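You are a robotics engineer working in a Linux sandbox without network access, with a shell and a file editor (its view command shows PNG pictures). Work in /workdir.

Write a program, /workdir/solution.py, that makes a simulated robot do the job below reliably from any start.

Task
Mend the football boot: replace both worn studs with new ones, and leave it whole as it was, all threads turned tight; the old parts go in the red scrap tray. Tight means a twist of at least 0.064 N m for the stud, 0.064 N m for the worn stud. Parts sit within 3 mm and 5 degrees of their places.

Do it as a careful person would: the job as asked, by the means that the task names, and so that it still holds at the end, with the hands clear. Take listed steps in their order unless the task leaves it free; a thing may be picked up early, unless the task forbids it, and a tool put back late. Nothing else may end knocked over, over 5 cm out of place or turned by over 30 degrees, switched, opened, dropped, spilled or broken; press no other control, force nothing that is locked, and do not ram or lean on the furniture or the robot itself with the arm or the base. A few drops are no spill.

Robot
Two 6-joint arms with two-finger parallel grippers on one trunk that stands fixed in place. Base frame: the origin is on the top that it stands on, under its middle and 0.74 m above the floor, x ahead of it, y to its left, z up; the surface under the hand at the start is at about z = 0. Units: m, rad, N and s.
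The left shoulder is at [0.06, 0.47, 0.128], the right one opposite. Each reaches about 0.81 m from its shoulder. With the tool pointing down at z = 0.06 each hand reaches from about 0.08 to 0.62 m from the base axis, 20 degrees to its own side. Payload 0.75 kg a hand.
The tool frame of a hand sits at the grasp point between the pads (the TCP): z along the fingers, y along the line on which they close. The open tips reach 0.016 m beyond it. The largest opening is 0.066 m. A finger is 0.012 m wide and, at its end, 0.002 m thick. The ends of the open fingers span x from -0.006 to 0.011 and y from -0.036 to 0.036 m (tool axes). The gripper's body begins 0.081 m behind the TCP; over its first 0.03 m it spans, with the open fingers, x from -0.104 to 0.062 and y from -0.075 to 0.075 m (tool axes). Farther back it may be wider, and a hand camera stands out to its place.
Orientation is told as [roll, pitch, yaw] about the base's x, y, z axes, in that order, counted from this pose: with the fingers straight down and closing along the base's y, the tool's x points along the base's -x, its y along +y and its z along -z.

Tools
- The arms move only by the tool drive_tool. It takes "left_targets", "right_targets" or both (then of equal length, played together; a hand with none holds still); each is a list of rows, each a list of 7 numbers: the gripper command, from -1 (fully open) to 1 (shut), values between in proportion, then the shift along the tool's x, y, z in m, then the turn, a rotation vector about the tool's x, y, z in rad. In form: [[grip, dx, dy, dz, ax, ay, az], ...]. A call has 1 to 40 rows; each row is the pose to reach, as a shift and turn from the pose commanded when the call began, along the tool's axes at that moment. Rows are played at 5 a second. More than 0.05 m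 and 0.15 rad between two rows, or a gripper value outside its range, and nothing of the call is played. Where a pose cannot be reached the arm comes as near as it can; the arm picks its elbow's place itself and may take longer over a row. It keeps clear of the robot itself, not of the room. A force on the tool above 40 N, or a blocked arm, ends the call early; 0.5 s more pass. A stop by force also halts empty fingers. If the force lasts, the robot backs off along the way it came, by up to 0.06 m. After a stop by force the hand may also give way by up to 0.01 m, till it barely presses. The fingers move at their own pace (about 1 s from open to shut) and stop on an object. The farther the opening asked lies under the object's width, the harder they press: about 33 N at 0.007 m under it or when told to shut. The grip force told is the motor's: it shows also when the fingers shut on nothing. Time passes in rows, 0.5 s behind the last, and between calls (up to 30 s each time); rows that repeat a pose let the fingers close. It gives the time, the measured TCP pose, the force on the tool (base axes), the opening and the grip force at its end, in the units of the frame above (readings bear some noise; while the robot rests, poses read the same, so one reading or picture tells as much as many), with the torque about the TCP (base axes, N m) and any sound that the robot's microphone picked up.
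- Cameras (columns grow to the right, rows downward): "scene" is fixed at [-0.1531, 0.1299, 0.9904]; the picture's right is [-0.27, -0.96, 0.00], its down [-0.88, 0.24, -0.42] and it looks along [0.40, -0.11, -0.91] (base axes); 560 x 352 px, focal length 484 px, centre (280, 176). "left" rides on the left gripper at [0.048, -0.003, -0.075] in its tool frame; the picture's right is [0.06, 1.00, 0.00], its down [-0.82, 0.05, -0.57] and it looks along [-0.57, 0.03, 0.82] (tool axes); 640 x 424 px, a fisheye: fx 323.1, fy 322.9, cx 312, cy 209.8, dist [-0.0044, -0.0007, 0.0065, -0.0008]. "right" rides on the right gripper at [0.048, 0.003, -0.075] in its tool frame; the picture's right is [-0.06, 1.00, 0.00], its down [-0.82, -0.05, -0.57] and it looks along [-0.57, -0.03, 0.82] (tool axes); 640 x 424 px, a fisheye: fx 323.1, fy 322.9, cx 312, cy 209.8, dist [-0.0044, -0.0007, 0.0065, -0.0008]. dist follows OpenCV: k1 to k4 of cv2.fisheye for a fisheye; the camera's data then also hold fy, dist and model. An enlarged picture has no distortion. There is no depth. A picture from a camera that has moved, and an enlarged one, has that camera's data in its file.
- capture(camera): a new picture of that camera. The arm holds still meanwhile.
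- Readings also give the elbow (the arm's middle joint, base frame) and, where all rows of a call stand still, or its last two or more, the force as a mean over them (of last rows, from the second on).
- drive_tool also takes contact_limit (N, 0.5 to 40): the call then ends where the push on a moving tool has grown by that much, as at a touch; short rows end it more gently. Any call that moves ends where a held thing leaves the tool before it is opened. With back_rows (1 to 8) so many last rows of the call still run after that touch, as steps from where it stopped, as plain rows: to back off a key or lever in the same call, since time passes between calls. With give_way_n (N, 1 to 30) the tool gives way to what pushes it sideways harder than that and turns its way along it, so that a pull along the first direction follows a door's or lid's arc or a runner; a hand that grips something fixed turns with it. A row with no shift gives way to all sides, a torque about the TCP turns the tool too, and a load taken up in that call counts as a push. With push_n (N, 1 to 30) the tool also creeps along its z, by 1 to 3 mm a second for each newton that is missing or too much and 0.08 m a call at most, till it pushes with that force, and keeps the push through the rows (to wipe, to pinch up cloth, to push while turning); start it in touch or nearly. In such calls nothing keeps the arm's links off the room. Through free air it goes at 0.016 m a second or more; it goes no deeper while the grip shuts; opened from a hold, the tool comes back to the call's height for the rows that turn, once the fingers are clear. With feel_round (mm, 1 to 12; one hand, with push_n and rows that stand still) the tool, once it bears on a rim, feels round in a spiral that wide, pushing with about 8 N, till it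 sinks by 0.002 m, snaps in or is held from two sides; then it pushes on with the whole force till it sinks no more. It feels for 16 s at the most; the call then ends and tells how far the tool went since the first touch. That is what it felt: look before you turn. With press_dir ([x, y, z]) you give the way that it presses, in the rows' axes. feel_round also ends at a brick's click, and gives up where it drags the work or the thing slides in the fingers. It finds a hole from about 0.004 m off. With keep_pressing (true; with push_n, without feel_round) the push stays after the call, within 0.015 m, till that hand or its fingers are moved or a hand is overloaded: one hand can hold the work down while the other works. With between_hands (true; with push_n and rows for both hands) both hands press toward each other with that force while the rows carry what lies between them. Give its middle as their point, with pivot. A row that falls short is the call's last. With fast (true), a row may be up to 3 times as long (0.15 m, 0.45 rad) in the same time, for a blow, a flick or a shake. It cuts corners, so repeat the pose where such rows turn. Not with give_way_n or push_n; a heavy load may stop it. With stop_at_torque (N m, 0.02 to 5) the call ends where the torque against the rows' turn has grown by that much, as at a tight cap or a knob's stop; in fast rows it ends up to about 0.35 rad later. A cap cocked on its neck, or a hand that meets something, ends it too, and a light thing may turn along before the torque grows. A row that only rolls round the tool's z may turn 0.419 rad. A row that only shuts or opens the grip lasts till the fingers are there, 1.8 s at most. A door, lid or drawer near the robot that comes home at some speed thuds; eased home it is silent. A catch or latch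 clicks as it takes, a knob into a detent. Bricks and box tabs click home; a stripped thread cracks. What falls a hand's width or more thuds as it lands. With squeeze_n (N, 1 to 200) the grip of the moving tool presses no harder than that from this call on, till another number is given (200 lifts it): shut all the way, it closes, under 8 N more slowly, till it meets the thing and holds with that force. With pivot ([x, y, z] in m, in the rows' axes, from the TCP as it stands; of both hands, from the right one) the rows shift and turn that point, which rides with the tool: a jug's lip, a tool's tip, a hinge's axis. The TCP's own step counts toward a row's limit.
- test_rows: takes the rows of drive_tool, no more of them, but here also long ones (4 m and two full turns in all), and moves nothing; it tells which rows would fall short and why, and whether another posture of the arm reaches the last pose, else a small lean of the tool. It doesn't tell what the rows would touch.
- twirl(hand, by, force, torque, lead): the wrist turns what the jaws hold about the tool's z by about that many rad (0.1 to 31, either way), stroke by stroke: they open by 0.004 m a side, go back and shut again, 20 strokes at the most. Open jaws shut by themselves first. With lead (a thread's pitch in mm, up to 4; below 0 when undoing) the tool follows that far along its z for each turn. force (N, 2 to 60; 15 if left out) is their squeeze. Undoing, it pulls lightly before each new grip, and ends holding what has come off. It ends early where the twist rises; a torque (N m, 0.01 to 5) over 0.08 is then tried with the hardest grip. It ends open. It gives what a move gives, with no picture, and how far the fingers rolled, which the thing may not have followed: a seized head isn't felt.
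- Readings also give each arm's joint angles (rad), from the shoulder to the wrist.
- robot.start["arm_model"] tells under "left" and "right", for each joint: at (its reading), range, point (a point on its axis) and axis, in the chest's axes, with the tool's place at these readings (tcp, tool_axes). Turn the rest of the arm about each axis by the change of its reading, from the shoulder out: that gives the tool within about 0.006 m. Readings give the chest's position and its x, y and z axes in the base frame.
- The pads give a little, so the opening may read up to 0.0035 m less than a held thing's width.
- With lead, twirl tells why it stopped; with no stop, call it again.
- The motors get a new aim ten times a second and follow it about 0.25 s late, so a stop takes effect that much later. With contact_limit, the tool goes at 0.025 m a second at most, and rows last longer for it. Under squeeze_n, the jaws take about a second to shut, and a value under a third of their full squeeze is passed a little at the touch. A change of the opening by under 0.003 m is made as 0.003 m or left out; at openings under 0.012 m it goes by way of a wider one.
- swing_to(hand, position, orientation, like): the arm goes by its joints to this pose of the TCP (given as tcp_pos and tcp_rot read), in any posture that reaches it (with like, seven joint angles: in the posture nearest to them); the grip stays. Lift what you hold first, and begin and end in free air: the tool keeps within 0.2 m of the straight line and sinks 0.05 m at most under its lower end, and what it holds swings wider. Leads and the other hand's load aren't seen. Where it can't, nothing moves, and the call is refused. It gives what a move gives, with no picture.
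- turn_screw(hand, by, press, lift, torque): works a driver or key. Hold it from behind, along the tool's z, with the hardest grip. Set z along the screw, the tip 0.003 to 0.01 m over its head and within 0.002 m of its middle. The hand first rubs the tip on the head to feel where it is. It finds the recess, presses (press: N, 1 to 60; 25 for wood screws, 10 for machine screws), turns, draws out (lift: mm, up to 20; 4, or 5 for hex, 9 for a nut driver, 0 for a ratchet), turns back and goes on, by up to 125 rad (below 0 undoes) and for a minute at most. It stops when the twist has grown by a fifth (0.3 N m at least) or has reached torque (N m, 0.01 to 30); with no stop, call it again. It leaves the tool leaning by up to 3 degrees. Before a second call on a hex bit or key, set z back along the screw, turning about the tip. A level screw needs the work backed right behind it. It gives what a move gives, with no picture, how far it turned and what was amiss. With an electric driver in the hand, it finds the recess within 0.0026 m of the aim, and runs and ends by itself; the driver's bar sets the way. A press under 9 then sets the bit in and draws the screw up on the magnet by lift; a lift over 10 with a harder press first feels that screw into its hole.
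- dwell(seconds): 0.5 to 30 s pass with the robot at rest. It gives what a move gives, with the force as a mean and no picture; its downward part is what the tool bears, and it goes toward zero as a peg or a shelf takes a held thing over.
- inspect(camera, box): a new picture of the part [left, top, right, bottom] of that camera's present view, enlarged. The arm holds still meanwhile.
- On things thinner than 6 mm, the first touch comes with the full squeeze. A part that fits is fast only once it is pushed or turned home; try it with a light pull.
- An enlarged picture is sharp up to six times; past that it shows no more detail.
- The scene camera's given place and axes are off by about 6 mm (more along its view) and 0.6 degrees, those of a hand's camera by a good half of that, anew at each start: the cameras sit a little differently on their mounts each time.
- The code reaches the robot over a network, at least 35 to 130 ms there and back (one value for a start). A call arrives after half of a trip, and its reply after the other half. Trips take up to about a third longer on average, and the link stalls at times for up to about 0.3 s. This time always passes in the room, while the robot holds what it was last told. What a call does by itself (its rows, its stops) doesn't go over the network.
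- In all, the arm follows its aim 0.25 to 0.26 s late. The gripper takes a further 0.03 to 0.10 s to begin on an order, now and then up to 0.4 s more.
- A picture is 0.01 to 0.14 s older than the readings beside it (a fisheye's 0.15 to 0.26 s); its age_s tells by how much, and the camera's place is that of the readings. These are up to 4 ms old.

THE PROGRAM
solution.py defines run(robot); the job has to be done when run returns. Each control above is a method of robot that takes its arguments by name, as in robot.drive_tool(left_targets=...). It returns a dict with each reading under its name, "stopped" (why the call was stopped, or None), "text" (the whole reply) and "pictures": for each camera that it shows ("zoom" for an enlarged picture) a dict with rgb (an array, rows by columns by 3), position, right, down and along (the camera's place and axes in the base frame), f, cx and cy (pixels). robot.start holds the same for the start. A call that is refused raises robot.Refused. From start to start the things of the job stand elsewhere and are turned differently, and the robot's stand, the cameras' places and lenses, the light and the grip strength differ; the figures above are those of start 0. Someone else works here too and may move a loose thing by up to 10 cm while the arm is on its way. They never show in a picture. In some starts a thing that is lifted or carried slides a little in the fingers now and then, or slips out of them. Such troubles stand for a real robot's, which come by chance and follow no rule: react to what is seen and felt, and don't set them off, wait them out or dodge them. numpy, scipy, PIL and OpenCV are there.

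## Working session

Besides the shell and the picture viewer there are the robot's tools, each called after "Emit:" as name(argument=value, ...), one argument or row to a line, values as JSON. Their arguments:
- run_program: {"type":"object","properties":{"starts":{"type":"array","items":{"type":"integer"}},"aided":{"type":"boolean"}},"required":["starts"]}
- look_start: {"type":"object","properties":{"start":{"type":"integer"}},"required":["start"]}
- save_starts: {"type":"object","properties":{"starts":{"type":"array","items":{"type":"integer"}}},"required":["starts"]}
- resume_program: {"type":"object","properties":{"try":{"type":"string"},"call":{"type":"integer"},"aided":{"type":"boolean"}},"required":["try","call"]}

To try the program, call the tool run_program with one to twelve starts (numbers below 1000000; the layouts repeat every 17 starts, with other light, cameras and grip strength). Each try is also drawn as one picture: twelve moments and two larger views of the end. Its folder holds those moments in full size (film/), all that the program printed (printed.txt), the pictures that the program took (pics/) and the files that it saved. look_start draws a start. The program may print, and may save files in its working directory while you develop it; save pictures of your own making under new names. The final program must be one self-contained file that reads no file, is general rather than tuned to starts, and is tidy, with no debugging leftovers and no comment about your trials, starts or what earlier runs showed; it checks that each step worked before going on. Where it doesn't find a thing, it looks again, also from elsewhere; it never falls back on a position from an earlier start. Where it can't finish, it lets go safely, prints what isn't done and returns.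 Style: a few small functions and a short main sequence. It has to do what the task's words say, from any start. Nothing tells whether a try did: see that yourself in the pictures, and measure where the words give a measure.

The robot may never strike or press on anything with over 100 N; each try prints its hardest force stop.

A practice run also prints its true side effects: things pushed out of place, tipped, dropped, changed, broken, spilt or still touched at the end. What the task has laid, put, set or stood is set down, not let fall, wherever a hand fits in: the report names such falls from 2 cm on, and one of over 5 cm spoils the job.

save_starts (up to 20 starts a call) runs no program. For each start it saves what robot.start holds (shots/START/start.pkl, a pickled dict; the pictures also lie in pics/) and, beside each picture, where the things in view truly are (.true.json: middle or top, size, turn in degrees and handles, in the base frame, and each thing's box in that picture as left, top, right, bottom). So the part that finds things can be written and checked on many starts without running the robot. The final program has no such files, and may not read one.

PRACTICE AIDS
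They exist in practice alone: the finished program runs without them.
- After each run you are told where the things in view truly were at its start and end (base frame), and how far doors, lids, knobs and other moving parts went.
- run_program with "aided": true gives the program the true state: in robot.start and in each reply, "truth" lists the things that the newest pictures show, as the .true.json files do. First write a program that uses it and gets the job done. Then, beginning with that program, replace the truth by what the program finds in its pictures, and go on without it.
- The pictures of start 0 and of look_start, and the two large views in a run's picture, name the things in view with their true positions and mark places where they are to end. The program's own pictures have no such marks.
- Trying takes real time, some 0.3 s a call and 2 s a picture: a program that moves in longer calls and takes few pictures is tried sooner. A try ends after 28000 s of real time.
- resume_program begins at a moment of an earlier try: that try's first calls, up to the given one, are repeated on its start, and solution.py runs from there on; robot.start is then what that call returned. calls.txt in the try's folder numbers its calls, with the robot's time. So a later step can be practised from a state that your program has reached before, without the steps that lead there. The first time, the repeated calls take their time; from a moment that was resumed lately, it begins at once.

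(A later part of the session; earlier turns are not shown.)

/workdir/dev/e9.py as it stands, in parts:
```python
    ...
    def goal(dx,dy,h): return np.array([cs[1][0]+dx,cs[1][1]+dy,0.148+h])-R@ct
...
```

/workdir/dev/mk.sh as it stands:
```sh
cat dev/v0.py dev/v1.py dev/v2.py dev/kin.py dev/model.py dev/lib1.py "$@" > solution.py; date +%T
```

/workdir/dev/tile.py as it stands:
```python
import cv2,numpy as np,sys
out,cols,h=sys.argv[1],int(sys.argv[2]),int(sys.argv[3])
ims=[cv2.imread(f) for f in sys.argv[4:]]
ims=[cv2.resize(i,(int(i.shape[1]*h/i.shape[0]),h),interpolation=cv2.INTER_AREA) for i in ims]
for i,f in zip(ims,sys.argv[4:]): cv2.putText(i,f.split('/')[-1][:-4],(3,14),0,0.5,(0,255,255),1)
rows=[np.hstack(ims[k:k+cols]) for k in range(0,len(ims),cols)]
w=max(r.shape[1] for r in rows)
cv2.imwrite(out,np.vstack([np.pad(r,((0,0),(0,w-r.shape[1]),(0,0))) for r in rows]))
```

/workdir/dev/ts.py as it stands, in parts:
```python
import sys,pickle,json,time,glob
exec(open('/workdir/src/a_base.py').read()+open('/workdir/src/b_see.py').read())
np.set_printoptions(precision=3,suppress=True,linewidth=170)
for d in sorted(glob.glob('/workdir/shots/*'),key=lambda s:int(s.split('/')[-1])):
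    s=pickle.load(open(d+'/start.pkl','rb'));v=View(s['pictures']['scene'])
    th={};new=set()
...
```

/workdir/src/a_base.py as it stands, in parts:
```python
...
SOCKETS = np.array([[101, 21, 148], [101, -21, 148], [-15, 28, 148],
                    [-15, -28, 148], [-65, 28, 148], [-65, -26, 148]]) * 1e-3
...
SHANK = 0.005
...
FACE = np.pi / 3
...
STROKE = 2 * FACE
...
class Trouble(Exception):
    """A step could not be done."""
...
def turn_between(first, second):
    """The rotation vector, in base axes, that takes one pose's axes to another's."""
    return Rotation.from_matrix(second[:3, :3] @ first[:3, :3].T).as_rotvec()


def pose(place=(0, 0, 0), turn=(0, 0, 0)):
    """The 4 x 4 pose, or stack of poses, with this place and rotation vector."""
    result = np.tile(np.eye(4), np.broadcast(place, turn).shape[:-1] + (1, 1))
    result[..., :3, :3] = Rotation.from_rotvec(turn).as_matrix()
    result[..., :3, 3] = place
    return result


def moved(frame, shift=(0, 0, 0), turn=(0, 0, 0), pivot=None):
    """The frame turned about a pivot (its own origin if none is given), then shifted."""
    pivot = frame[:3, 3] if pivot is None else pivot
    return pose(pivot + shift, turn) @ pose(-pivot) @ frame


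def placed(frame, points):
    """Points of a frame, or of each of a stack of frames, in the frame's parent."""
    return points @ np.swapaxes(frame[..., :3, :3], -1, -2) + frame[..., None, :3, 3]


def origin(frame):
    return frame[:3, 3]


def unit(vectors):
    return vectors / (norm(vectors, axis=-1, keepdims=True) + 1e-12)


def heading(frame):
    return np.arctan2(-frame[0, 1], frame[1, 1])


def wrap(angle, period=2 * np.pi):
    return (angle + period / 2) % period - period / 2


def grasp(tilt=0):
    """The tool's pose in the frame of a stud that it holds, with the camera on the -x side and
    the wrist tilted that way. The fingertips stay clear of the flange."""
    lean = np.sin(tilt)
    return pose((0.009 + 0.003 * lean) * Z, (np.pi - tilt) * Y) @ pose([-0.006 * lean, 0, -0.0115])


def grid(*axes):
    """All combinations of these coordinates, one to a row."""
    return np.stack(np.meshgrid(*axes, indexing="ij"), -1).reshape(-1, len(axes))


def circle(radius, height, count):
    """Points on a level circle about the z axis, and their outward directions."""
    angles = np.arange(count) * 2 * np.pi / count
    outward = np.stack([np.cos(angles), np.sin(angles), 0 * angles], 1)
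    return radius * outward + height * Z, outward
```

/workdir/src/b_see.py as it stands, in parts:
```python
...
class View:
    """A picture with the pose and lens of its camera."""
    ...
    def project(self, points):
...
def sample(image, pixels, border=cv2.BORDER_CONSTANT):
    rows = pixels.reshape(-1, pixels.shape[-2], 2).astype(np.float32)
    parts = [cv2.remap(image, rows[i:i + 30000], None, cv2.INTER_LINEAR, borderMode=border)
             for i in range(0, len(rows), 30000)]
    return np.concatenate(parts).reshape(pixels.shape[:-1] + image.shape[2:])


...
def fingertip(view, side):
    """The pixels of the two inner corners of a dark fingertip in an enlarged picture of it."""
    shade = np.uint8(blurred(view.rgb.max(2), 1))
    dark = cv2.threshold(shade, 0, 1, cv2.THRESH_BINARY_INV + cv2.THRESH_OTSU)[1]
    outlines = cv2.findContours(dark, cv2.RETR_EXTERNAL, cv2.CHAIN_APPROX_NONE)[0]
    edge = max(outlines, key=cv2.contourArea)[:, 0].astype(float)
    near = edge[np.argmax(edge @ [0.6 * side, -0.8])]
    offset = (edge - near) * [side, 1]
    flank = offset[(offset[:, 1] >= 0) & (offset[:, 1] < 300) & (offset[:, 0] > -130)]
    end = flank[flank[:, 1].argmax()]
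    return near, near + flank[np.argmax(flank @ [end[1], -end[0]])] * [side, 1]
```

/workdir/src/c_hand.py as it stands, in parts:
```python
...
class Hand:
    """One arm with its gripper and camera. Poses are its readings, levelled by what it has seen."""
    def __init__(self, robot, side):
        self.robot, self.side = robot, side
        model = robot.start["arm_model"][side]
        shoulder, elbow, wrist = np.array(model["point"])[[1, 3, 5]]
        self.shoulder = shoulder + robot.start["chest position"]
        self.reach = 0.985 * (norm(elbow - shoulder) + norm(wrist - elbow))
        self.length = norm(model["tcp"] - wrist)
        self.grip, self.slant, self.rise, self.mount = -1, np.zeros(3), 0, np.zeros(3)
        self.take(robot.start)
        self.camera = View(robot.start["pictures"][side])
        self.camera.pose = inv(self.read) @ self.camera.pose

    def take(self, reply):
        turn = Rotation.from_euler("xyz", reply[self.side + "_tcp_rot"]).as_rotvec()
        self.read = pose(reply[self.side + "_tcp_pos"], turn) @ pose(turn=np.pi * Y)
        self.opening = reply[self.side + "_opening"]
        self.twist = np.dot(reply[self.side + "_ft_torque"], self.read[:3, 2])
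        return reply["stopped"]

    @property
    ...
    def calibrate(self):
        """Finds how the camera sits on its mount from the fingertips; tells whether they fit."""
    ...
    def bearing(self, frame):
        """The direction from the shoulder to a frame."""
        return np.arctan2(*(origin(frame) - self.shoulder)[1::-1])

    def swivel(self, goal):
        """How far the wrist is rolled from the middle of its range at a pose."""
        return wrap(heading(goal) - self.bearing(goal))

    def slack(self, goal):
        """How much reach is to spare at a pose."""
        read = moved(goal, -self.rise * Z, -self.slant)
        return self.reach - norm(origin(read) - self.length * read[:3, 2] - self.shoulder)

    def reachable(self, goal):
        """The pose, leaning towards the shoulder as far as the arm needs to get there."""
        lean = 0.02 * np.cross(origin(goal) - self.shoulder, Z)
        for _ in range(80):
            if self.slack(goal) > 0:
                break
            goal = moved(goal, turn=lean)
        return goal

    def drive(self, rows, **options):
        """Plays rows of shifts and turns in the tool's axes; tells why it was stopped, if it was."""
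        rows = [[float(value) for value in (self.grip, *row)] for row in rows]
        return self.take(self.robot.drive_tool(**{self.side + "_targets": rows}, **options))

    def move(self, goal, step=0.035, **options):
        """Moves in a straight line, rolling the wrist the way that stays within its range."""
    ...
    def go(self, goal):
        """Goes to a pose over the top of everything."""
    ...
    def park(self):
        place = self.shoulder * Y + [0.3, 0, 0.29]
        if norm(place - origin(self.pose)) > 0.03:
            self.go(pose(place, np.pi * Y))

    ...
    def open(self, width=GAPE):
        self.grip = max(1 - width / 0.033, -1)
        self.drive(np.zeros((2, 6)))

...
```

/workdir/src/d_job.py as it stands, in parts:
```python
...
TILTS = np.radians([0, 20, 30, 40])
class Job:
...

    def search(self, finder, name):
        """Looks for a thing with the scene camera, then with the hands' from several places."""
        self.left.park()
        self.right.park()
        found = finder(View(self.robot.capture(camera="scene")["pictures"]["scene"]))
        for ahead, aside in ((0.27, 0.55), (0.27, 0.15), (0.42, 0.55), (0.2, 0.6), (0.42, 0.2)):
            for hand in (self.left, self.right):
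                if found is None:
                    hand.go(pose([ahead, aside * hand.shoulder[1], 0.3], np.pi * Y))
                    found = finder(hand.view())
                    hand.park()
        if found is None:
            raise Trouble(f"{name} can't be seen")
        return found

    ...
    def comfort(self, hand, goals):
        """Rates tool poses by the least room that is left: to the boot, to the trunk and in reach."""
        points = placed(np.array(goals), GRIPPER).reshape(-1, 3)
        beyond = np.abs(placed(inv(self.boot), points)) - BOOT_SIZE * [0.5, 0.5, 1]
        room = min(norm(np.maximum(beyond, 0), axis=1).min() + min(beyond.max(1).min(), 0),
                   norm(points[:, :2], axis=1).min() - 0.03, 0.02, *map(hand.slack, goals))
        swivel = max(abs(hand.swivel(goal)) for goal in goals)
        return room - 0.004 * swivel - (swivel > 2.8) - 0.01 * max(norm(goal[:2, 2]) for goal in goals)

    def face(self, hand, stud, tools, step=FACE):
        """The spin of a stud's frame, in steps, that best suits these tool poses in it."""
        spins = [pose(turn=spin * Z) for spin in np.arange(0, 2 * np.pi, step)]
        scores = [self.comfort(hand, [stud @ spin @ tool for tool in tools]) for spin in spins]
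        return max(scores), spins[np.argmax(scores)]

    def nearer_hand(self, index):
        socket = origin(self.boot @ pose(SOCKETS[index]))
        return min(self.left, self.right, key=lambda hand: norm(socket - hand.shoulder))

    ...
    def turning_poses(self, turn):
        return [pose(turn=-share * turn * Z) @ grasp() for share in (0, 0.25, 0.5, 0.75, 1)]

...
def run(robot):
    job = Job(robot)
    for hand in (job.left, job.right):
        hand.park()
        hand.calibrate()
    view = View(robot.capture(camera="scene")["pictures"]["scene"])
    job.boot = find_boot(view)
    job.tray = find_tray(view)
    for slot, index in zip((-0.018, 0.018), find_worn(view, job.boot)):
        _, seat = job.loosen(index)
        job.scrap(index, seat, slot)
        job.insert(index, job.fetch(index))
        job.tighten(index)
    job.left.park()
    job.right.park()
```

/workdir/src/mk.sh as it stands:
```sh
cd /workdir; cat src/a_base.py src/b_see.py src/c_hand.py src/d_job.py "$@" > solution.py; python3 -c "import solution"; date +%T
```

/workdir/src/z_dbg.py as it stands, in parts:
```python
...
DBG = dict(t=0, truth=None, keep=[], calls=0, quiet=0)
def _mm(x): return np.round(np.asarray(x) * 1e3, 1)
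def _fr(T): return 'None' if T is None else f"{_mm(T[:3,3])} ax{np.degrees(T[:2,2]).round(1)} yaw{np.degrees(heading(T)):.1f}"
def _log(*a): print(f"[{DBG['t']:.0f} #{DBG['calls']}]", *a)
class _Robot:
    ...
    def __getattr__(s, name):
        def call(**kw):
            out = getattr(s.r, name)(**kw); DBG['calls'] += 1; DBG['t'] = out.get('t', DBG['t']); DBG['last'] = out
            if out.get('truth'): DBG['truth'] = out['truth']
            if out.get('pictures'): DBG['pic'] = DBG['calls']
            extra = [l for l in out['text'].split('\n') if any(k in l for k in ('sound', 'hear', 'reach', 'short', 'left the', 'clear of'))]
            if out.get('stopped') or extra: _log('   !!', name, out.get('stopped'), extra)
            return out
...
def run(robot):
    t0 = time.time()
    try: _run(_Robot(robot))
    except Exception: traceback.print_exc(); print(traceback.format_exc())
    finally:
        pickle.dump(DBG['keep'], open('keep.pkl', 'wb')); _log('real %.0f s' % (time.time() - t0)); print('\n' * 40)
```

View /workdir/runs/014_start0/film.png

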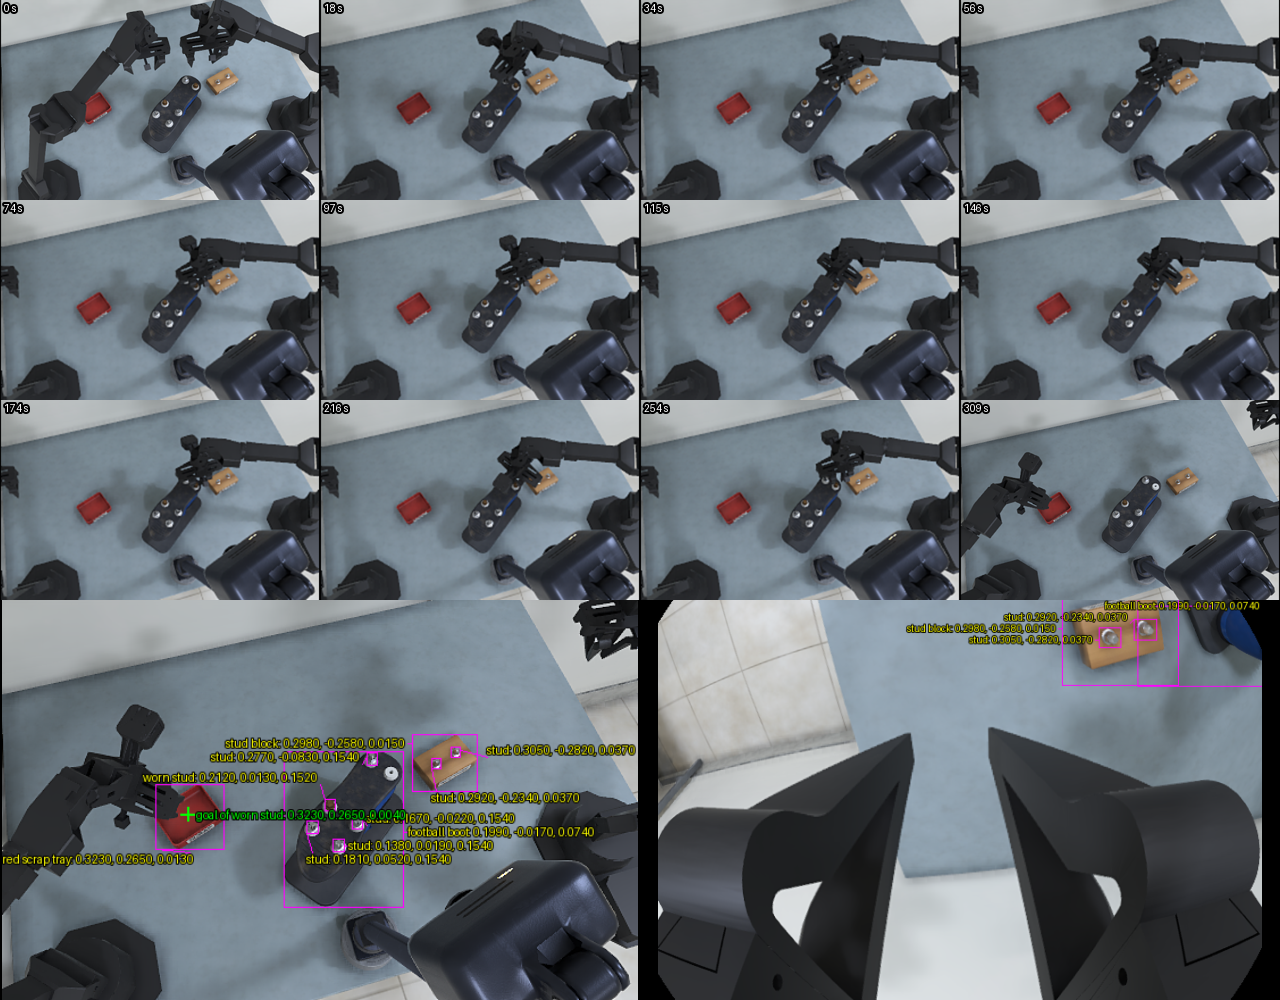

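```bash
cd /workdir; ls runs/014_start0/pics/*.png | head -6; ls runs/014_start0/film; python3 dev/tile.py dev/t.png 5 330 $(ls runs/014_start0/pics/*.png | head -5) $(ls runs/014_start0/pics/*.png | tail -9) $(ls runs/014_start0/film/*.png | tail -1)
```

```text
runs/014_start0/pics/000_left.png
runs/014_start0/pics/000_right.png
runs/014_start0/pics/000_scene.png
runs/014_start0/pics/003_zoom.png
runs/014_start0/pics/006_zoom.png
runs/014_start0/pics/009_zoom.png
00_0s.png
01_18s.png
02_34s.png
03_56s.png
04_74s.png
05_97s.png
06_115s.png
07_146s.png
08_174s.png
09_216s.png
10_254s.png
11_309s.png
```

View /workdir/dev/t.png

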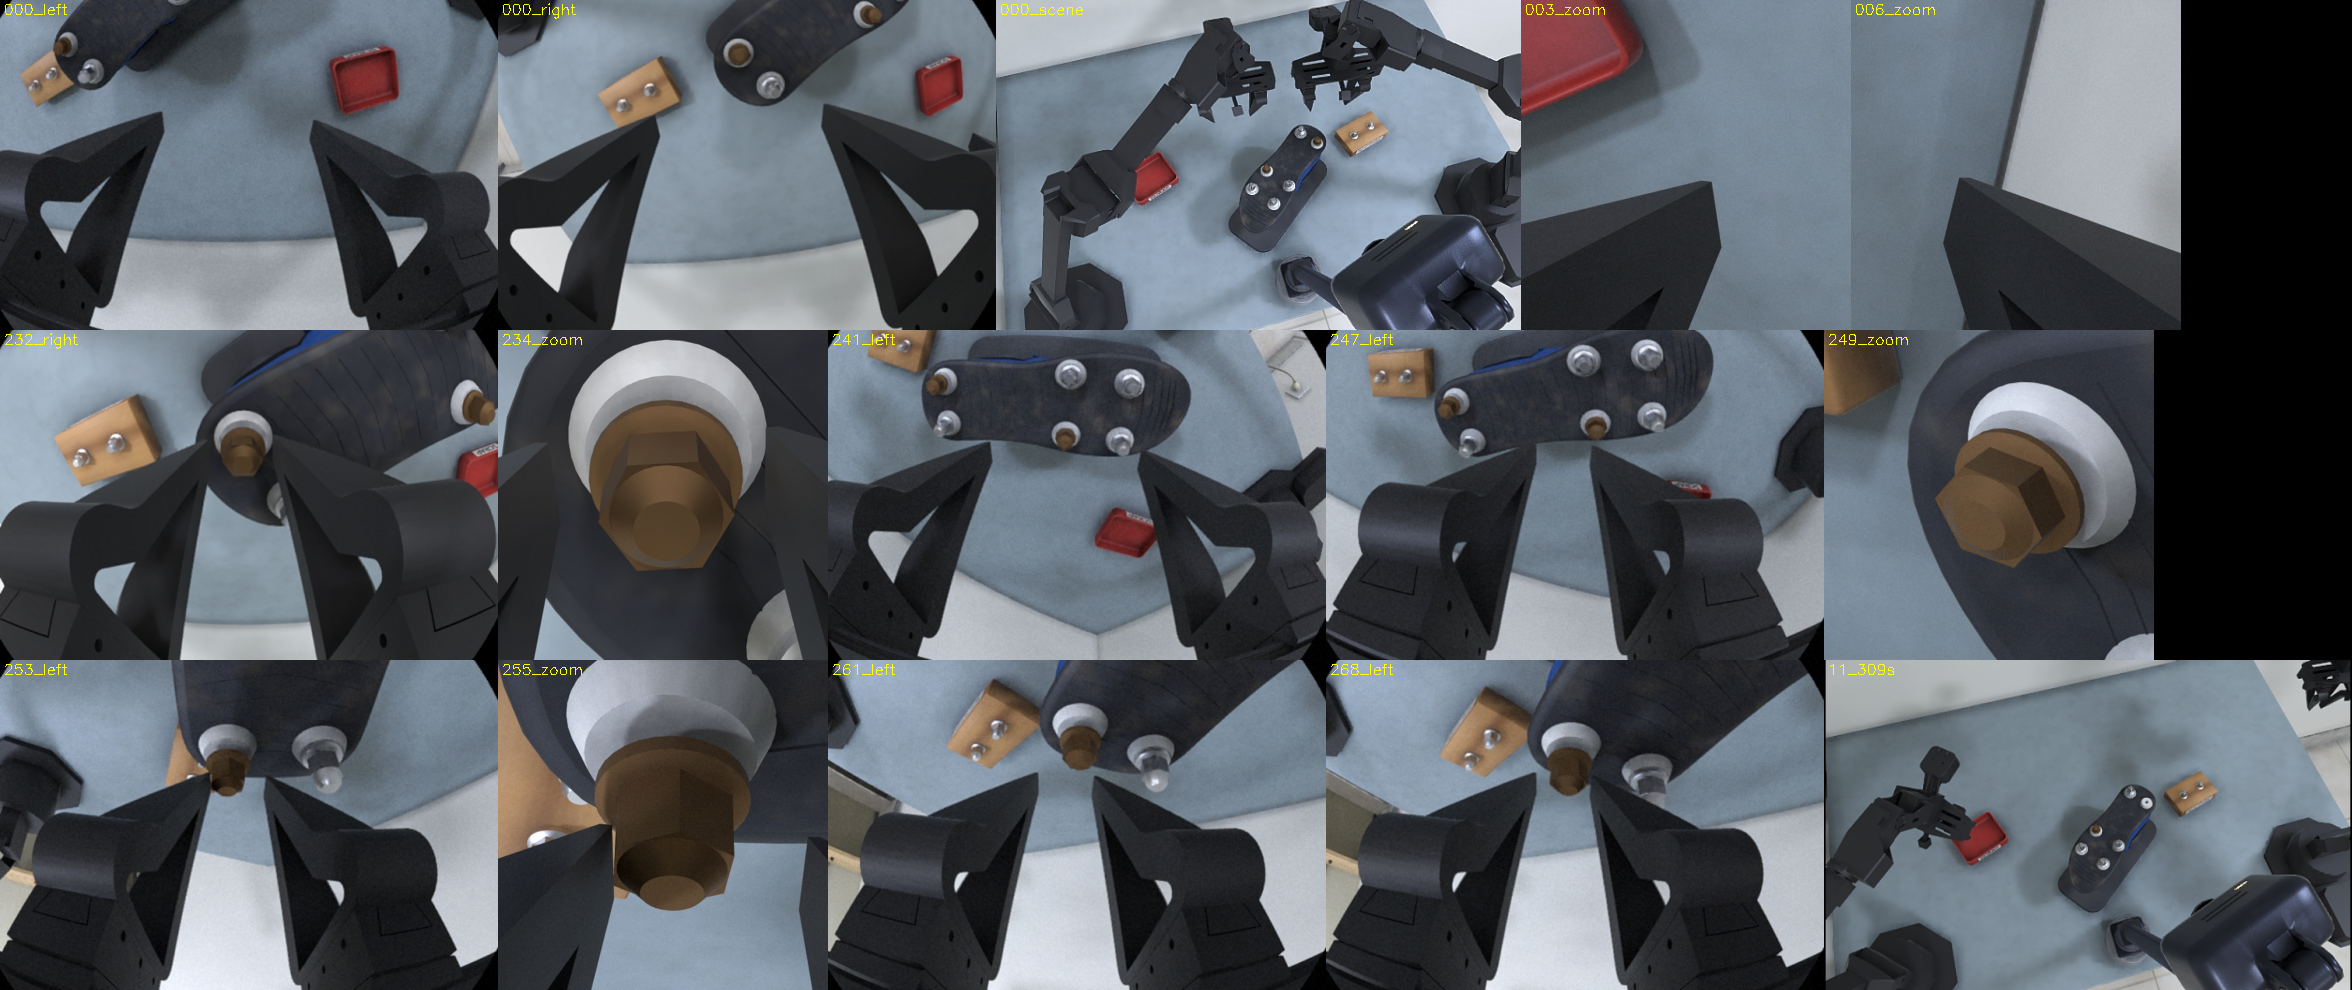

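```bash
cd /workdir; cat > dev/to.py <<'EOF'
import sys,pickle,json,time,glob
exec(open('/workdir/src/a_base.py').read()+open('/workdir/src/b_see.py').read())
ims=[]
T=grid(np.arange(0.9,-0.4,-0.004),np.arange(0.9,-0.9,-0.004),[0]).reshape(325,450,3)
for d in sorted(glob.glob('/workdir/shots/*'),key=lambda s:int(s.split('/')[-1])):
    s=pickle.load(open(d+'/start.pkl','rb'));v=View(s['pictures']['scene'])
    im=sample(v.rgb,v.project(T))
    for side in ('left','right'):
        h=View(s['pictures'][side]);i2=sample(h.rgb,h.project(T));m=(im.sum(2)==0)&(i2.max(2)>70);im[m]=i2[m]
    im=np.uint8(im)[...,::-1].copy()
    for y in (0.6,-0.6): cv2.line(im,(int((0.9-y)/0.004),0),(int((0.9-y)/0.004),325),(0,255,0),1)
    for x in (0.6,-0.1): cv2.line(im,(0,int((0.9-x)/0.004)),(450,int((0.9-x)/0.004)),(0,255,0),1)
    cv2.putText(im,d.split('/')[-1],(5,20),0,0.7,(0,255,255),2)
    ims.append(im)
ims=ims[:15]+ims[16:]
cv2.imwrite('dev/t.png',np.vstack([np.hstack(ims[i:i+4]) for i in range(0,16,4)]))
EOF
python3 dev/to.py
cat > dev/x1.py <<'EOF'
def run(robot):
    robot=_Robot(robot);job=Job(robot);h=job.left
    job.right.park();h.park()
    def say():
        r=DBG['last'];print(_mm(origin(h.read)),np.round(np.array(r['left_joint angles'])*57.3),_mm(r['left_elbow']),r['left_force'],r['stopped'])
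    for z,x,y in ((0.24,0.33,0.2),(0.24,0.31,0.23),(0.24,0.29,0.25),(0.24,0.28,0.26),(0.24,0.272,0.272),(0.24,0.26,0.28)):
        g=pose([x,y,z],-0.75*Z)@pose(turn=(np.pi-0.52)*Y)
        s=h.move(g,step=0.01);say()
        if s: print(DBG['last']['text']);break
    h.move(pose([0.35,0.2,0.26],-0.75*Z)@pose(turn=(np.pi-0.3)*Y));say()
    print(robot.test_rows(left_targets=[[-1,0,0,0,0,0,3.0],[-1,-0.3,0,0,0,0,3.0]])['text'])
EOF
sh src/mk.sh src/z_dbg.py dev/x1.py
```

```text
06:23:58
```

View /workdir/dev/t.png

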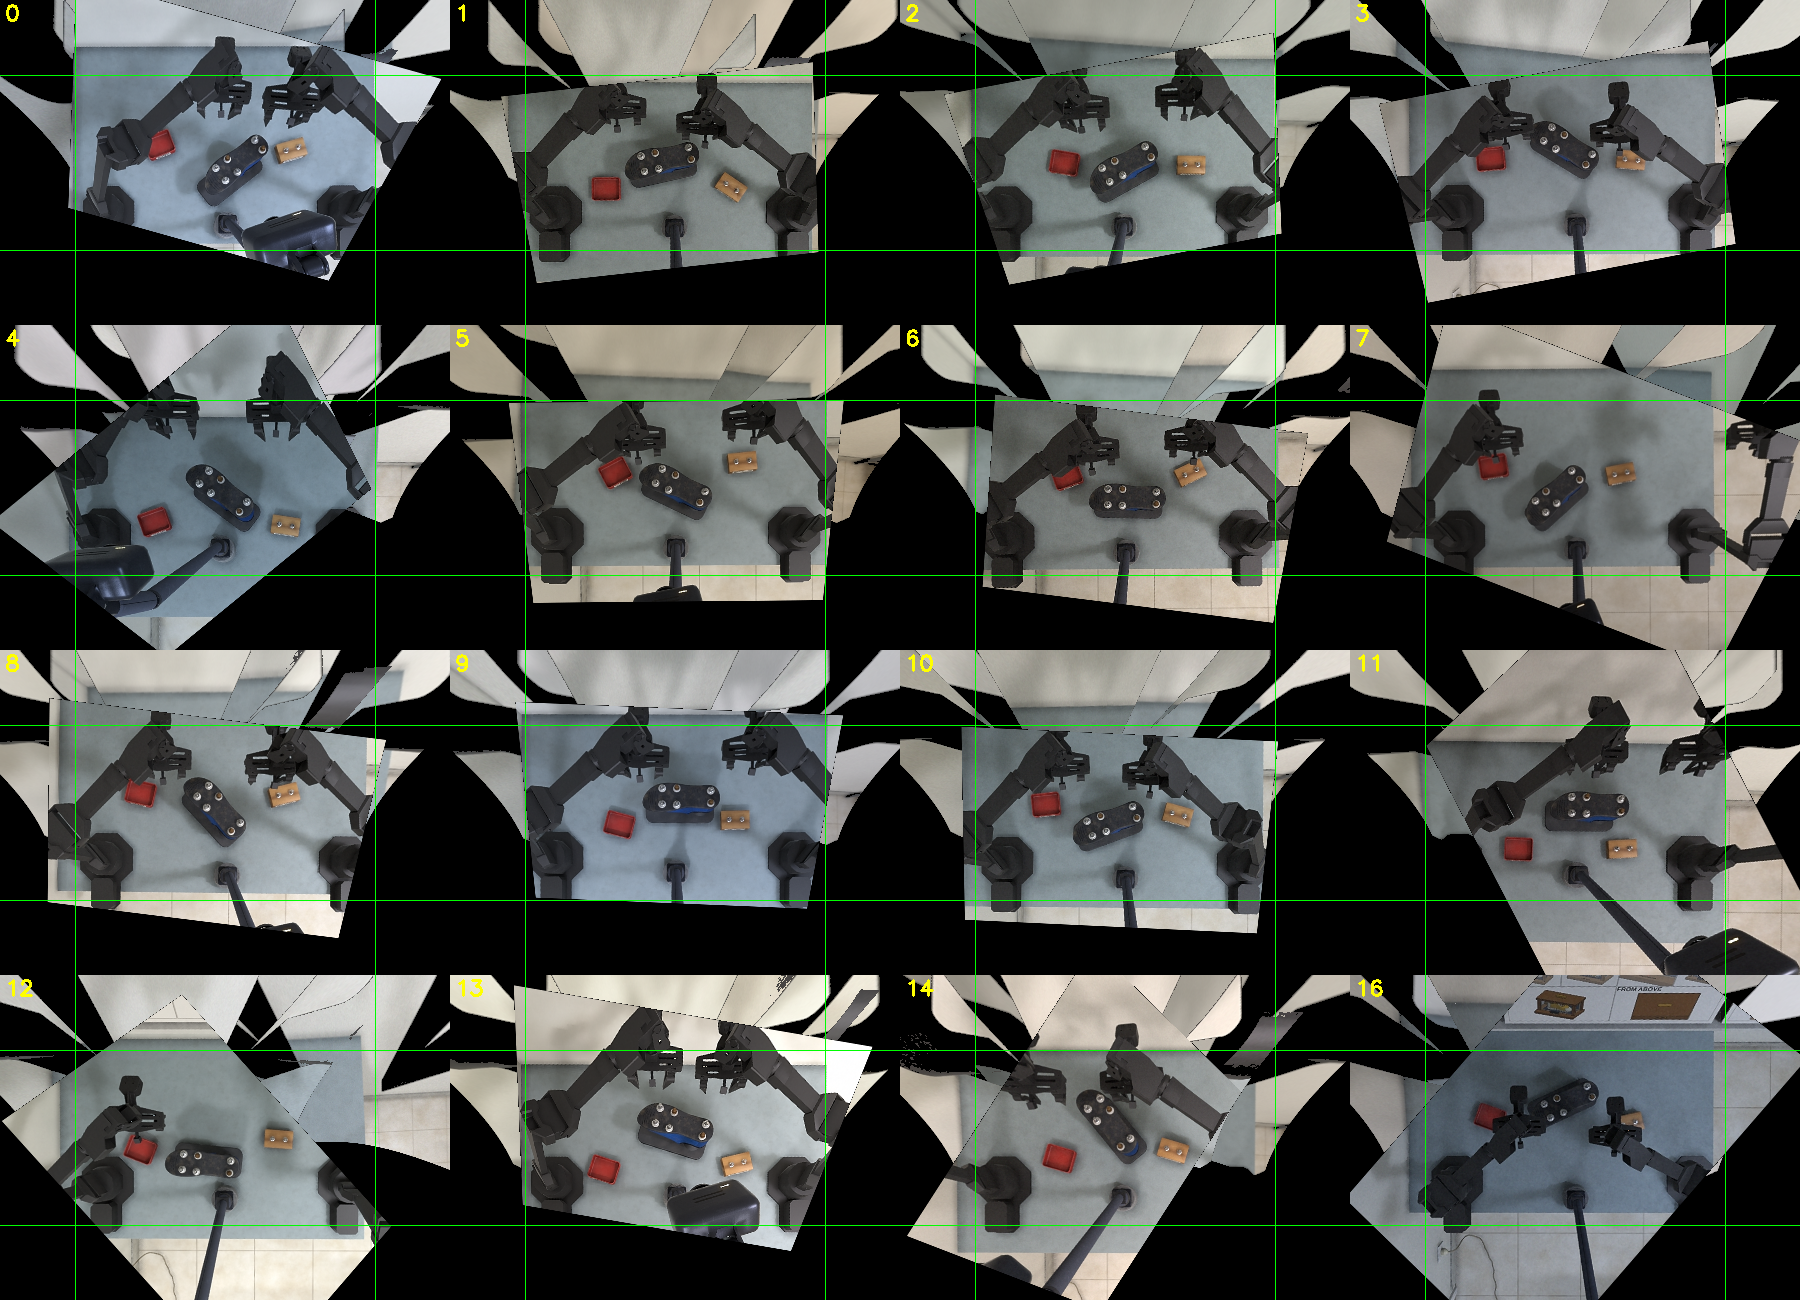

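Emit:
run_program(
  starts=[0],
  aided=true,
)

```text
start 0: the program ran to its end; ended at 20 s after 9 calls; force stops 0; side effects: none; picture: runs/015_start0/film.png
truly, at the start (base frame, m): football boot middle [0.199, -0.017, 0.074], turned -52.0 degrees; stud middle [0.292, -0.234, 0.037], turned -74.0 degrees; stud middle [0.277, -0.083, 0.154], turned -52.0 degrees; stud middle [0.167, -0.022, 0.154], turned -52.0 degrees; stud middle [0.305, -0.282, 0.037], turned -74.0 degrees; stud middle [0.138, 0.019, 0.154], turned -52.0 degrees; stud middle [0.181, 0.052, 0.154], turned -52.0 degrees; worn stud middle [0.244, -0.109, 0.152], turned -52.0 degrees; worn stud middle [0.212, 0.013, 0.152], turned -52.0 degrees; red scrap tray top [0.323, 0.265, 0.004], turned -69.0 degrees; stud block middle [0.298, -0.258, 0.015], turned -74.0 degrees; red scrap tray middle [0.323, 0.265, 0.013], turned -69.0 degrees
truly, at the end (base frame, m): football boot middle [0.199, -0.017, 0.074], turned -52.0 degrees; stud middle [0.292, -0.234, 0.037], turned -74.0 degrees; stud middle [0.277, -0.083, 0.154], turned -52.0 degrees; stud middle [0.167, -0.022, 0.154], turned -52.0 degrees; stud middle [0.305, -0.282, 0.037], turned -74.0 degrees; stud middle [0.138, 0.019, 0.154], turned -52.0 degrees; stud middle [0.181, 0.052, 0.154], turned -52.0 degrees; worn stud middle [0.244, -0.109, 0.152], turned -52.0 degrees; worn stud middle [0.212, 0.013, 0.152], turned -52.0 degrees; red scrap tray top [0.323, 0.265, 0.004], turned -69.0 degrees; red scrap tray middle [0.323, 0.265, 0.013], turned -69.0 degrees; stud block middle [0.298, -0.258, 0.015], turned -74.0 degrees
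[329.4 201.3 241.3] [ 46. -15.   0. 108.  -2.  57.   4.] [ 46.9 483.1 433. ] [-0.1, 0.2, 0.7] None
[310.7 225.5 236.7] [ 45. -20.   0. 114.  -1.  57.   2.] [ 26.  504.1 430.1] [1.2, -1.1, 1.0] None
[290.1 251.1 241.3] [ 44. -27.   0. 118.  -0.  59.   1.] [  2.1 526.1 423.1] [1.4, -2.1, 0.3] None
[281.4 260.2 240.6] [ 44. -29.   0. 120.  -0.  59.   1.] [ -8.  535.1 418.9] [1.2, -0.6, 1.2] None
[18 #7]    !! drive_tool stopped in row 3 (left hand): the arm was blocked (upper arm on something outside); the commanded pose is now the measured one []
[275.1 270.2 225.5] [ 44. -30.   0. 123.  -1.  60.   1.] [-11.  537.  417.9] [0.5, -0.4, -0.3] stopped in row 3 (left hand): the arm was blocked (upper arm on something outside); the commanded pose is now the measured one
t: 18.3
left_tcp_pos: [0.2751, 0.2702, 0.2255]
left_tcp_rot: [0.018, -0.476, -0.761]
left_force: [0.5, -0.4, -0.3]
left_ft_torque: [0.01, 0.01, -0.01]
left_opening: 0.066
left_finger_force: 0.1
left_joint angles: [0.761, -0.52, 0.0, 2.142, -0.019, 1.045, 0.01]
left_elbow: [-0.011, 0.537, 0.4179]
right_tcp_pos: [0.3001, -0.4704, 0.2878]
right_tcp_rot: [0.014, 0.004, 0.0]
right_force: [-0.1, -0.7, 0.3]
right_ft_torque: [-0.03, 0.01, -0.04]
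right_opening: 0.066
right_finger_force: 0.1
right_joint angles: [-0.016, -0.37, 0.0, 1.745, 0.014, 1.772, -0.012]
right_elbow: [0.007, -0.4689, 0.429]
left joints allow a turn about the tool's z of: [2.967, -2.967]
the left upper arm leant on something, up to 49 N
chest position: [0.0001, -0.0001, 0.128]
chest axes: [[1.0, 0.0001, -0.0001], [-0.0001, 1.0, 0.0], [0.0001, 0.0, 1.0]]
hardest press of base, trunk or arm so far: 49 N
stops so far: 1
stopped in row 3 (left hand): the arm was blocked (upper arm on something outside); the commanded pose is now the measured one
[347.  198.  262.3] [43. -5.  0. 91.  1. 76.  0.] [ 85.9 446.1 432. ] [-1.4, 0.9, -1.5] None
[20 #9]    !! test_rows None ['left hand would fall short: row 2 (row 2: the arm is stretched; short by 0.154 m and 0.0 rad; no clear posture reaches the last pose from here)']
left hand would fall short: row 2 (row 2: the arm is stretched; short by 0.154 m and 0.0 rad; no clear posture reaches the last pose from here)
```

```bash
cd /workdir
python3 - <<'EOF'
s=open('src/c_hand.py').read()
s=s.replace('''self.reach = 0.985 * (norm(elbow - shoulder) + norm(wrist - elbow))''','''self.link = (norm(elbow - shoulder) + norm(wrist - elbow)) / 2''')
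s=s.replace('''        return reply["stopped"]
''','''        return reply["stopped"] or "out of reach" in reply["text"]
''')
a=s.index('    def slack');b=s.index('    def drive')
s=s[:a]+'''    def slack(self, goal):
        """The least margin at a pose: of the arm's length, of the wrist's bend, and of the elbow,
        which must not swing out past the shoulder towards a wall."""
        read = moved(goal, -self.rise * Z, -self.slant)
        wrist = origin(read) - self.length * read[:3, 2] - self.shoulder
        upward = unit(Z - unit(wrist) * unit(wrist)[2])
        elbow = wrist / 2 + upward * np.sqrt(max(self.link ** 2 - wrist @ wrist / 4, 0))
        bend = np.arccos(unit(wrist - elbow) @ read[:3, 2])
        return min(1.97 * self.link - norm(wrist), 0.15 * (0.87 - abs(bend - 1.25)),
                   0.015 - elbow[1] * np.sign(self.shoulder[1]))

    def reachable(self, goal):
        """The pose, leaning towards the shoulder or away from it as far as the arm needs."""
        axis = unit(np.cross(origin(goal) - self.shoulder, Z))
        for angle in sorted(np.arange(-60, 61) * 0.02, key=abs):
            if self.slack(moved(goal, turn=angle * axis)) > 0:
                return moved(goal, turn=angle * axis)
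        raise Trouble(f"the {self.side} hand can't reach that far")

'''+s[b:]
a=s.index('    def move');b=s.index('    def go(')
s=s[:a]+'''    def path(self, goal, step):
        """Poses on the straight way to a goal, rolling the way that the wrist's range allows."""
        start, shift = self.pose, origin(goal) - origin(self.pose)
        swing = unit(np.cross(start[:3, 2], goal[:3, 2])) * np.arccos(min(start[:3, 2] @ goal[:3, 2], 1))
        roll = turn_between(moved(start, turn=swing), goal) @ goal[:3, 2]
        allowed = self.swivel(start) + self.bearing(start) - self.swivel(goal) - self.bearing(goal)
        roll = allowed + wrap(roll - allowed)
        count = int(max(norm(shift) / step, np.hypot(roll, norm(swing)) / 0.125)) + 1
        shares = np.arange(1, count + 1)[:, None] / count
        return moved(start, shares * shift, shares * swing) @ pose(turn=shares * roll * Z)

    def move(self, goal, step=0.035, **options):
        """Moves to a pose by steps no longer than this; tells whether it was stopped."""
        path = self.path(self.reachable(goal), step)
        halfway = path[len(path) // 2]
        if len(path) > 22 or (len(path) > 3 and self.slack(halfway) < -0.004):
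            return self.move(halfway, step, **options) or self.move(goal, step, **options)
        rows = [[*(origin(row) - origin(self.pose)) @ self.read[:3, :3],
                 *turn_between(self.pose, row) @ self.pose[:3, :3]] for row in path]
        return self.drive(rows + rows[-1:], **options)

'''+s[b:]
open('src/c_hand.py','w').write(s)
s=open('src/b_see.py').read()
s=s.replace('''    outlines = cv2.findContours(dark,''','''    dark &= cv2.dilate(cv2.erode(dark, np.ones((41, 41))), np.ones((91, 91)))
    outlines = cv2.findContours(dark,''') if 0 else s
open('src/b_see.py','w').write(s)
s=open('src/d_job.py').read()
s=s.replace('''norm(points[:, :2], axis=1).min() - 0.03, 0.02,''','''norm(points[:, :2], axis=1).min() - 0.03, 0.52 - points[:, 0].max(), 0.02,
                  ''')
s=s.replace('''((0.27, 0.55), (0.27, 0.15), (0.42, 0.55), (0.2, 0.6), (0.42, 0.2))''','''((0.3, 0.45), (0.27, 0.1), (0.37, 0.6), (0.17, 0.3))''')
s=s.replace('''    for hand in (job.left, job.right):
        hand.park()
        hand.calibrate()
''','''    for hand in (job.left, job.right):
        job.calibrate(hand)
''')
s=s.replace('''    def search(self''','''    def calibrate(self, hand):
        """Calibrates a hand's camera over a part of the table where its fingertips stand out."""
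        for ahead, aside in ((0.3, 0.85), (0.34, 0.7), (0.27, 0.6), (0.36, 0.9)):
            hand.go(pose([ahead, aside * hand.shoulder[1], 0.25], np.pi * Y))
            if hand.calibrate():
                return hand.park()
        raise Trouble(f"the {hand.side} camera can't make out its fingertips")

    def search(self''')
open('src/d_job.py','w').write(s)
s=open('src/z_dbg.py').read()
s=s.replace("'clear of'))]","'clear of', 'leant', 'pressed'))]").replace("    except Exception: traceback.print_exc(); print(traceback.format_exc())","    except Exception: print(traceback.format_exc()[-900:])").replace("; print('\\n' * 40)","")
s=s.replace("def _log(*a): print(f\"[{DBG['t']:.0f} #{DBG['calls']}]\", *a)","LOG = []\ndef _log(*a):\n    LOG.append(' '.join(map(str, (f\"[{DBG['t']:.0f} #{DBG['calls']}]\", *a))).replace('array', '')); open('log.txt', 'a').write(LOG[-1] + '\\n')")
s=s.replace("except Exception: print(traceback.format_exc()[-900:])","except Exception: _log(traceback.format_exc()); print(traceback.format_exc()[-400:])")
s=s.replace("_log('real %.0f s' % (time.time() - t0))","print('real %.0f s' % (time.time() - t0), *[l[:150] for l in LOG if '!!' in l and 'torque' not in l][:5], sep='\\n')")
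s=s.replace("DBG['calls'] += 1;","DBG['calls'] += 1; DBG['n_'+name] = DBG.get('n_'+name, 0) + 1;")
open('src/z_dbg.py','w').write(s)
EOF
cat > dev/plan.py <<'EOF'
# offline kinematic dry run of the planner over the saved layouts
import sys,pickle,json,glob
exec(''.join(open('/workdir/src/'+f).read() for f in ('a_base.py','b_see.py','c_hand.py','d_job.py')))
np.set_printoptions(precision=3,suppress=True,linewidth=170)
class R: pass
for d in sorted(glob.glob('/workdir/shots/*'),key=lambda s:int(s.split('/')[-1])):
    r=R();r.start=pickle.load(open(d+'/start.pkl','rb'));th={};new=set()
    for c in ('scene','left','right'):
        for t in json.load(open(f'{d}/pics/000_{c}.true.json'))['things']:
            if 'centre' in t:
                th[t['name']]=t
                if t['name']=='stud' and t['centre'][2]<0.1:new.add(tuple(t['centre']))
    F=lambda n:pose([*th[n]['centre'][:2],0],np.radians(th[n]['yaw'])*Z)
    j=Job(r);j.boot=F('football boot');tray=F('red scrap tray');spares=[pose([*p[:2],0.03],heading(F('stud block'))*Z) for p in new]
    out=[d.split('/')[-1]]
    def show(h,stud,tools,step=FACE):
        sc,sp=j.face(h,stud,tools,step);return '%3.0f/%4.0f'%(sc*1e3,np.degrees(h.swivel(stud@sp@tools[0])))
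    for i in (1,2):
        h=j.nearer_hand(i);seat=j.boot@pose(SOCKETS[i]+SHANK*Z)
        out.append(h.side[0]+' '+show(h,seat,j.turning_poses(STROKE)))
        tilt=max(TILTS,key=lambda t:j.face(j.left,seat,[grasp(t)])[0])
        out.append('t%2.0f '%np.degrees(tilt)+show(j.left,seat,[grasp(tilt)])+' tray '+show(j.left,tray@pose(0.009*Z),[grasp(tilt),grasp(tilt)@pose(-0.1*Z)],FACE/2))
        ch=[]
        for t in TILTS:
            tools=[grasp(t),grasp(t)@pose(-0.07*Z)];there=j.face(j.right,moved(seat,0.005*Z),tools[:1],FACE/2)[0]
            for k,sp in enumerate(spares):
                here=j.face(j.right,sp,tools)[0];ch.append((min(here,there)+0.1*(here+there),k,t,show(j.right,sp,tools),there))
        _,k,t,s,there=max(ch);spares.pop(k)
        out.append('new t%2.0f %s ins %3.0f'%(np.degrees(t),s,there*1e3))
    print(*out,sep=' | ')
EOF
python3 dev/plan.py
```

```text
0 | r  15/  65 | t30  14/  20 tray  10/  59 | new t 0  19/   8 ins  20 | l  14/  80 | t 0  19/  20 tray  20/  -1 | new t20  12/  61 ins  16
1 | r  14/  37 | t20  16/  -6 tray  -7/-114 | new t 0  19/ -11 ins  20 | l  15/  46 | t 0  19/ -14 tray -46/   7 | new t20   9/ 107 ins  16
2 | r  15/  54 | t20  15/  12 tray  11/ -80 | new t 0  14/ -23 ins  20 | l  15/  69 | t 0  19/   9 tray  19/  11 | new t20   9/ 105 ins  16
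3 | r  15/  48 | t 0  17/  10 tray -10/   9 | new t 0  18/ -26 ins  19 | l  16/  56 | t 0  20/  -4 tray -10/   9 | new t40   7/  90 ins  12
4 | r   6/ -29 | t20  14/ -42 tray   6/ 126 | new t30   6/-120 ins  13 | r  15/  43 | t 0  20/   5 tray -64/   6 | new t20  -4/-120 ins  16
5 | r  15/  47 | t20  15/  25 tray  11/ -78 | new t 0  20/   2 ins  19 | l  15/  72 | t 0  19/  12 tray  19/  13 | new t 0  20/  -5 ins  20
6 | r  15/  76 | t20  16/ -12 tray  12/ -57 | new t 0  19/  18 ins  19 | l  14/  40 | t 0  19/ -20 tray  20/   4 | new t 0  12/-111 ins  19
7 | r  16/  64 | t 0  19/  20 tray  20/   6 | new t 0  20/  -7 ins  20 | l  14/  80 | t 0  19/  20 tray  20/   6 | new t20  16/ -13 ins  14
8 | r  13/  25 | t 0  20/   3 tray  16/ -15 | new t 0  20/  -2 ins  20 | l  15/  48 | t 0  19/ -12 tray  16/ -15 | new t20  12/ -56 ins  16
9 | r  14/  87 | t30  14/ -17 tray   9/  79 | new t30   7/  97 ins  13 | r  14/  86 | t 0  18/ -26 tray   6/ -71 | new t40 -16/  92 ins  12
10 | r  14/  41 | t20  16/   4 tray   8/-110 | new t 0  18/  23 ins  19 | l  16/  58 | t 0  20/  -2 tray   9/  11 | new t20  14/ -40 ins  16
11 | r  14/  84 | t30  14/ -15 tray   7/-102 | new t20   7/-106 ins  16 | l  14/  37 | t 0  18/ -23 tray -22/ -11 | new t 0  -0/  12 ins  20
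12 | r  -3/  61 | t 0  17/  48 tray -60/  -5 | new t 0  18/ -28 ins  17 | l  14/  37 | t 0  18/ -23 tray -60/  -5 | new t20  10/  88 ins  16
13 | r  16/  62 | t20  15/  30 tray   6/ 148 | new t20  10/ -92 ins  16 | l  15/  78 | t 0  19/  18 tray -78/  -3 | new t40   7/ -87 ins  12
14 | r  14/  83 | t 0  20/  -4 tray -30/  -9 | new t 0  14/   8 ins  19 | l  15/  42 | t 0  19/ -18 tray -30/  -9 | new t40   8/  68 ins  12
15 | r  15/  67 | t20  15/ -21 tray   6/-146 | new t30   7/ 102 ins  14 | l  14/  89 | t 0  18/  29 tray -77/   4 | new t40   7/ -76 ins  11
16 | r  -4/ 123 | t30  14/  -8 tray   9/ -53 | new t20  13/  53 ins  16 | l   9/ -15 | t 0  17/ -15 tray  16/   8 | new t30  10/  60 ins  10
```

```bash
cd /workdir; cat > dev/tg.py <<'EOF'
import sys,pickle,json,glob
exec(''.join(open('/workdir/src/'+f).read() for f in ('a_base.py','b_see.py','c_hand.py','d_job.py')))
class R: pass
ims=[]
for i,side in ((0,'left'),(1,'right'),(3,'right'),(7,'left'),(12,'left'),(14,'right'),(16,'right'),(16,'left')):
    r=R();r.start=pickle.load(open(f'shots/{i}/start.pkl','rb'));h=Hand(r,side);v=View(r.start['pictures']['scene'])
    c=v.project(origin(h.pose@pose([-0.02,0,-0.07])));k=3;o=c-80
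    im=cv2.warpAffine(np.uint8(255*(v.rgb/255)**0.55)[...,::-1].copy(),np.array([[k,0,-o[0]*k],[0,k,-o[1]*k]]),(480,480),flags=cv2.INTER_CUBIC)
    for z,col in ((-0.081,(0,255,0)),(-0.111,(0,255,255))):
        P=(v.project(placed(h.pose,np.array([[-0.104,-0.075,z],[0.062,-0.075,z],[0.062,0.075,z],[-0.104,0.075,z]])))-o)*k
        cv2.polylines(im,[np.int32(P)],True,col,1)
    for p,col in (([0,0,0],(0,0,255)),([0.048,0,-0.075],(255,0,0))):
        cv2.circle(im,tuple(np.int32((v.project(origin(h.pose@pose(p)))-o)*k)),4,col,-1)
    ims.append(im)
cv2.imwrite('dev/t.png',np.vstack([np.hstack(ims[:4]),np.hstack(ims[4:])]))
EOF
python3 dev/tg.py
```

```text
(no output)
```

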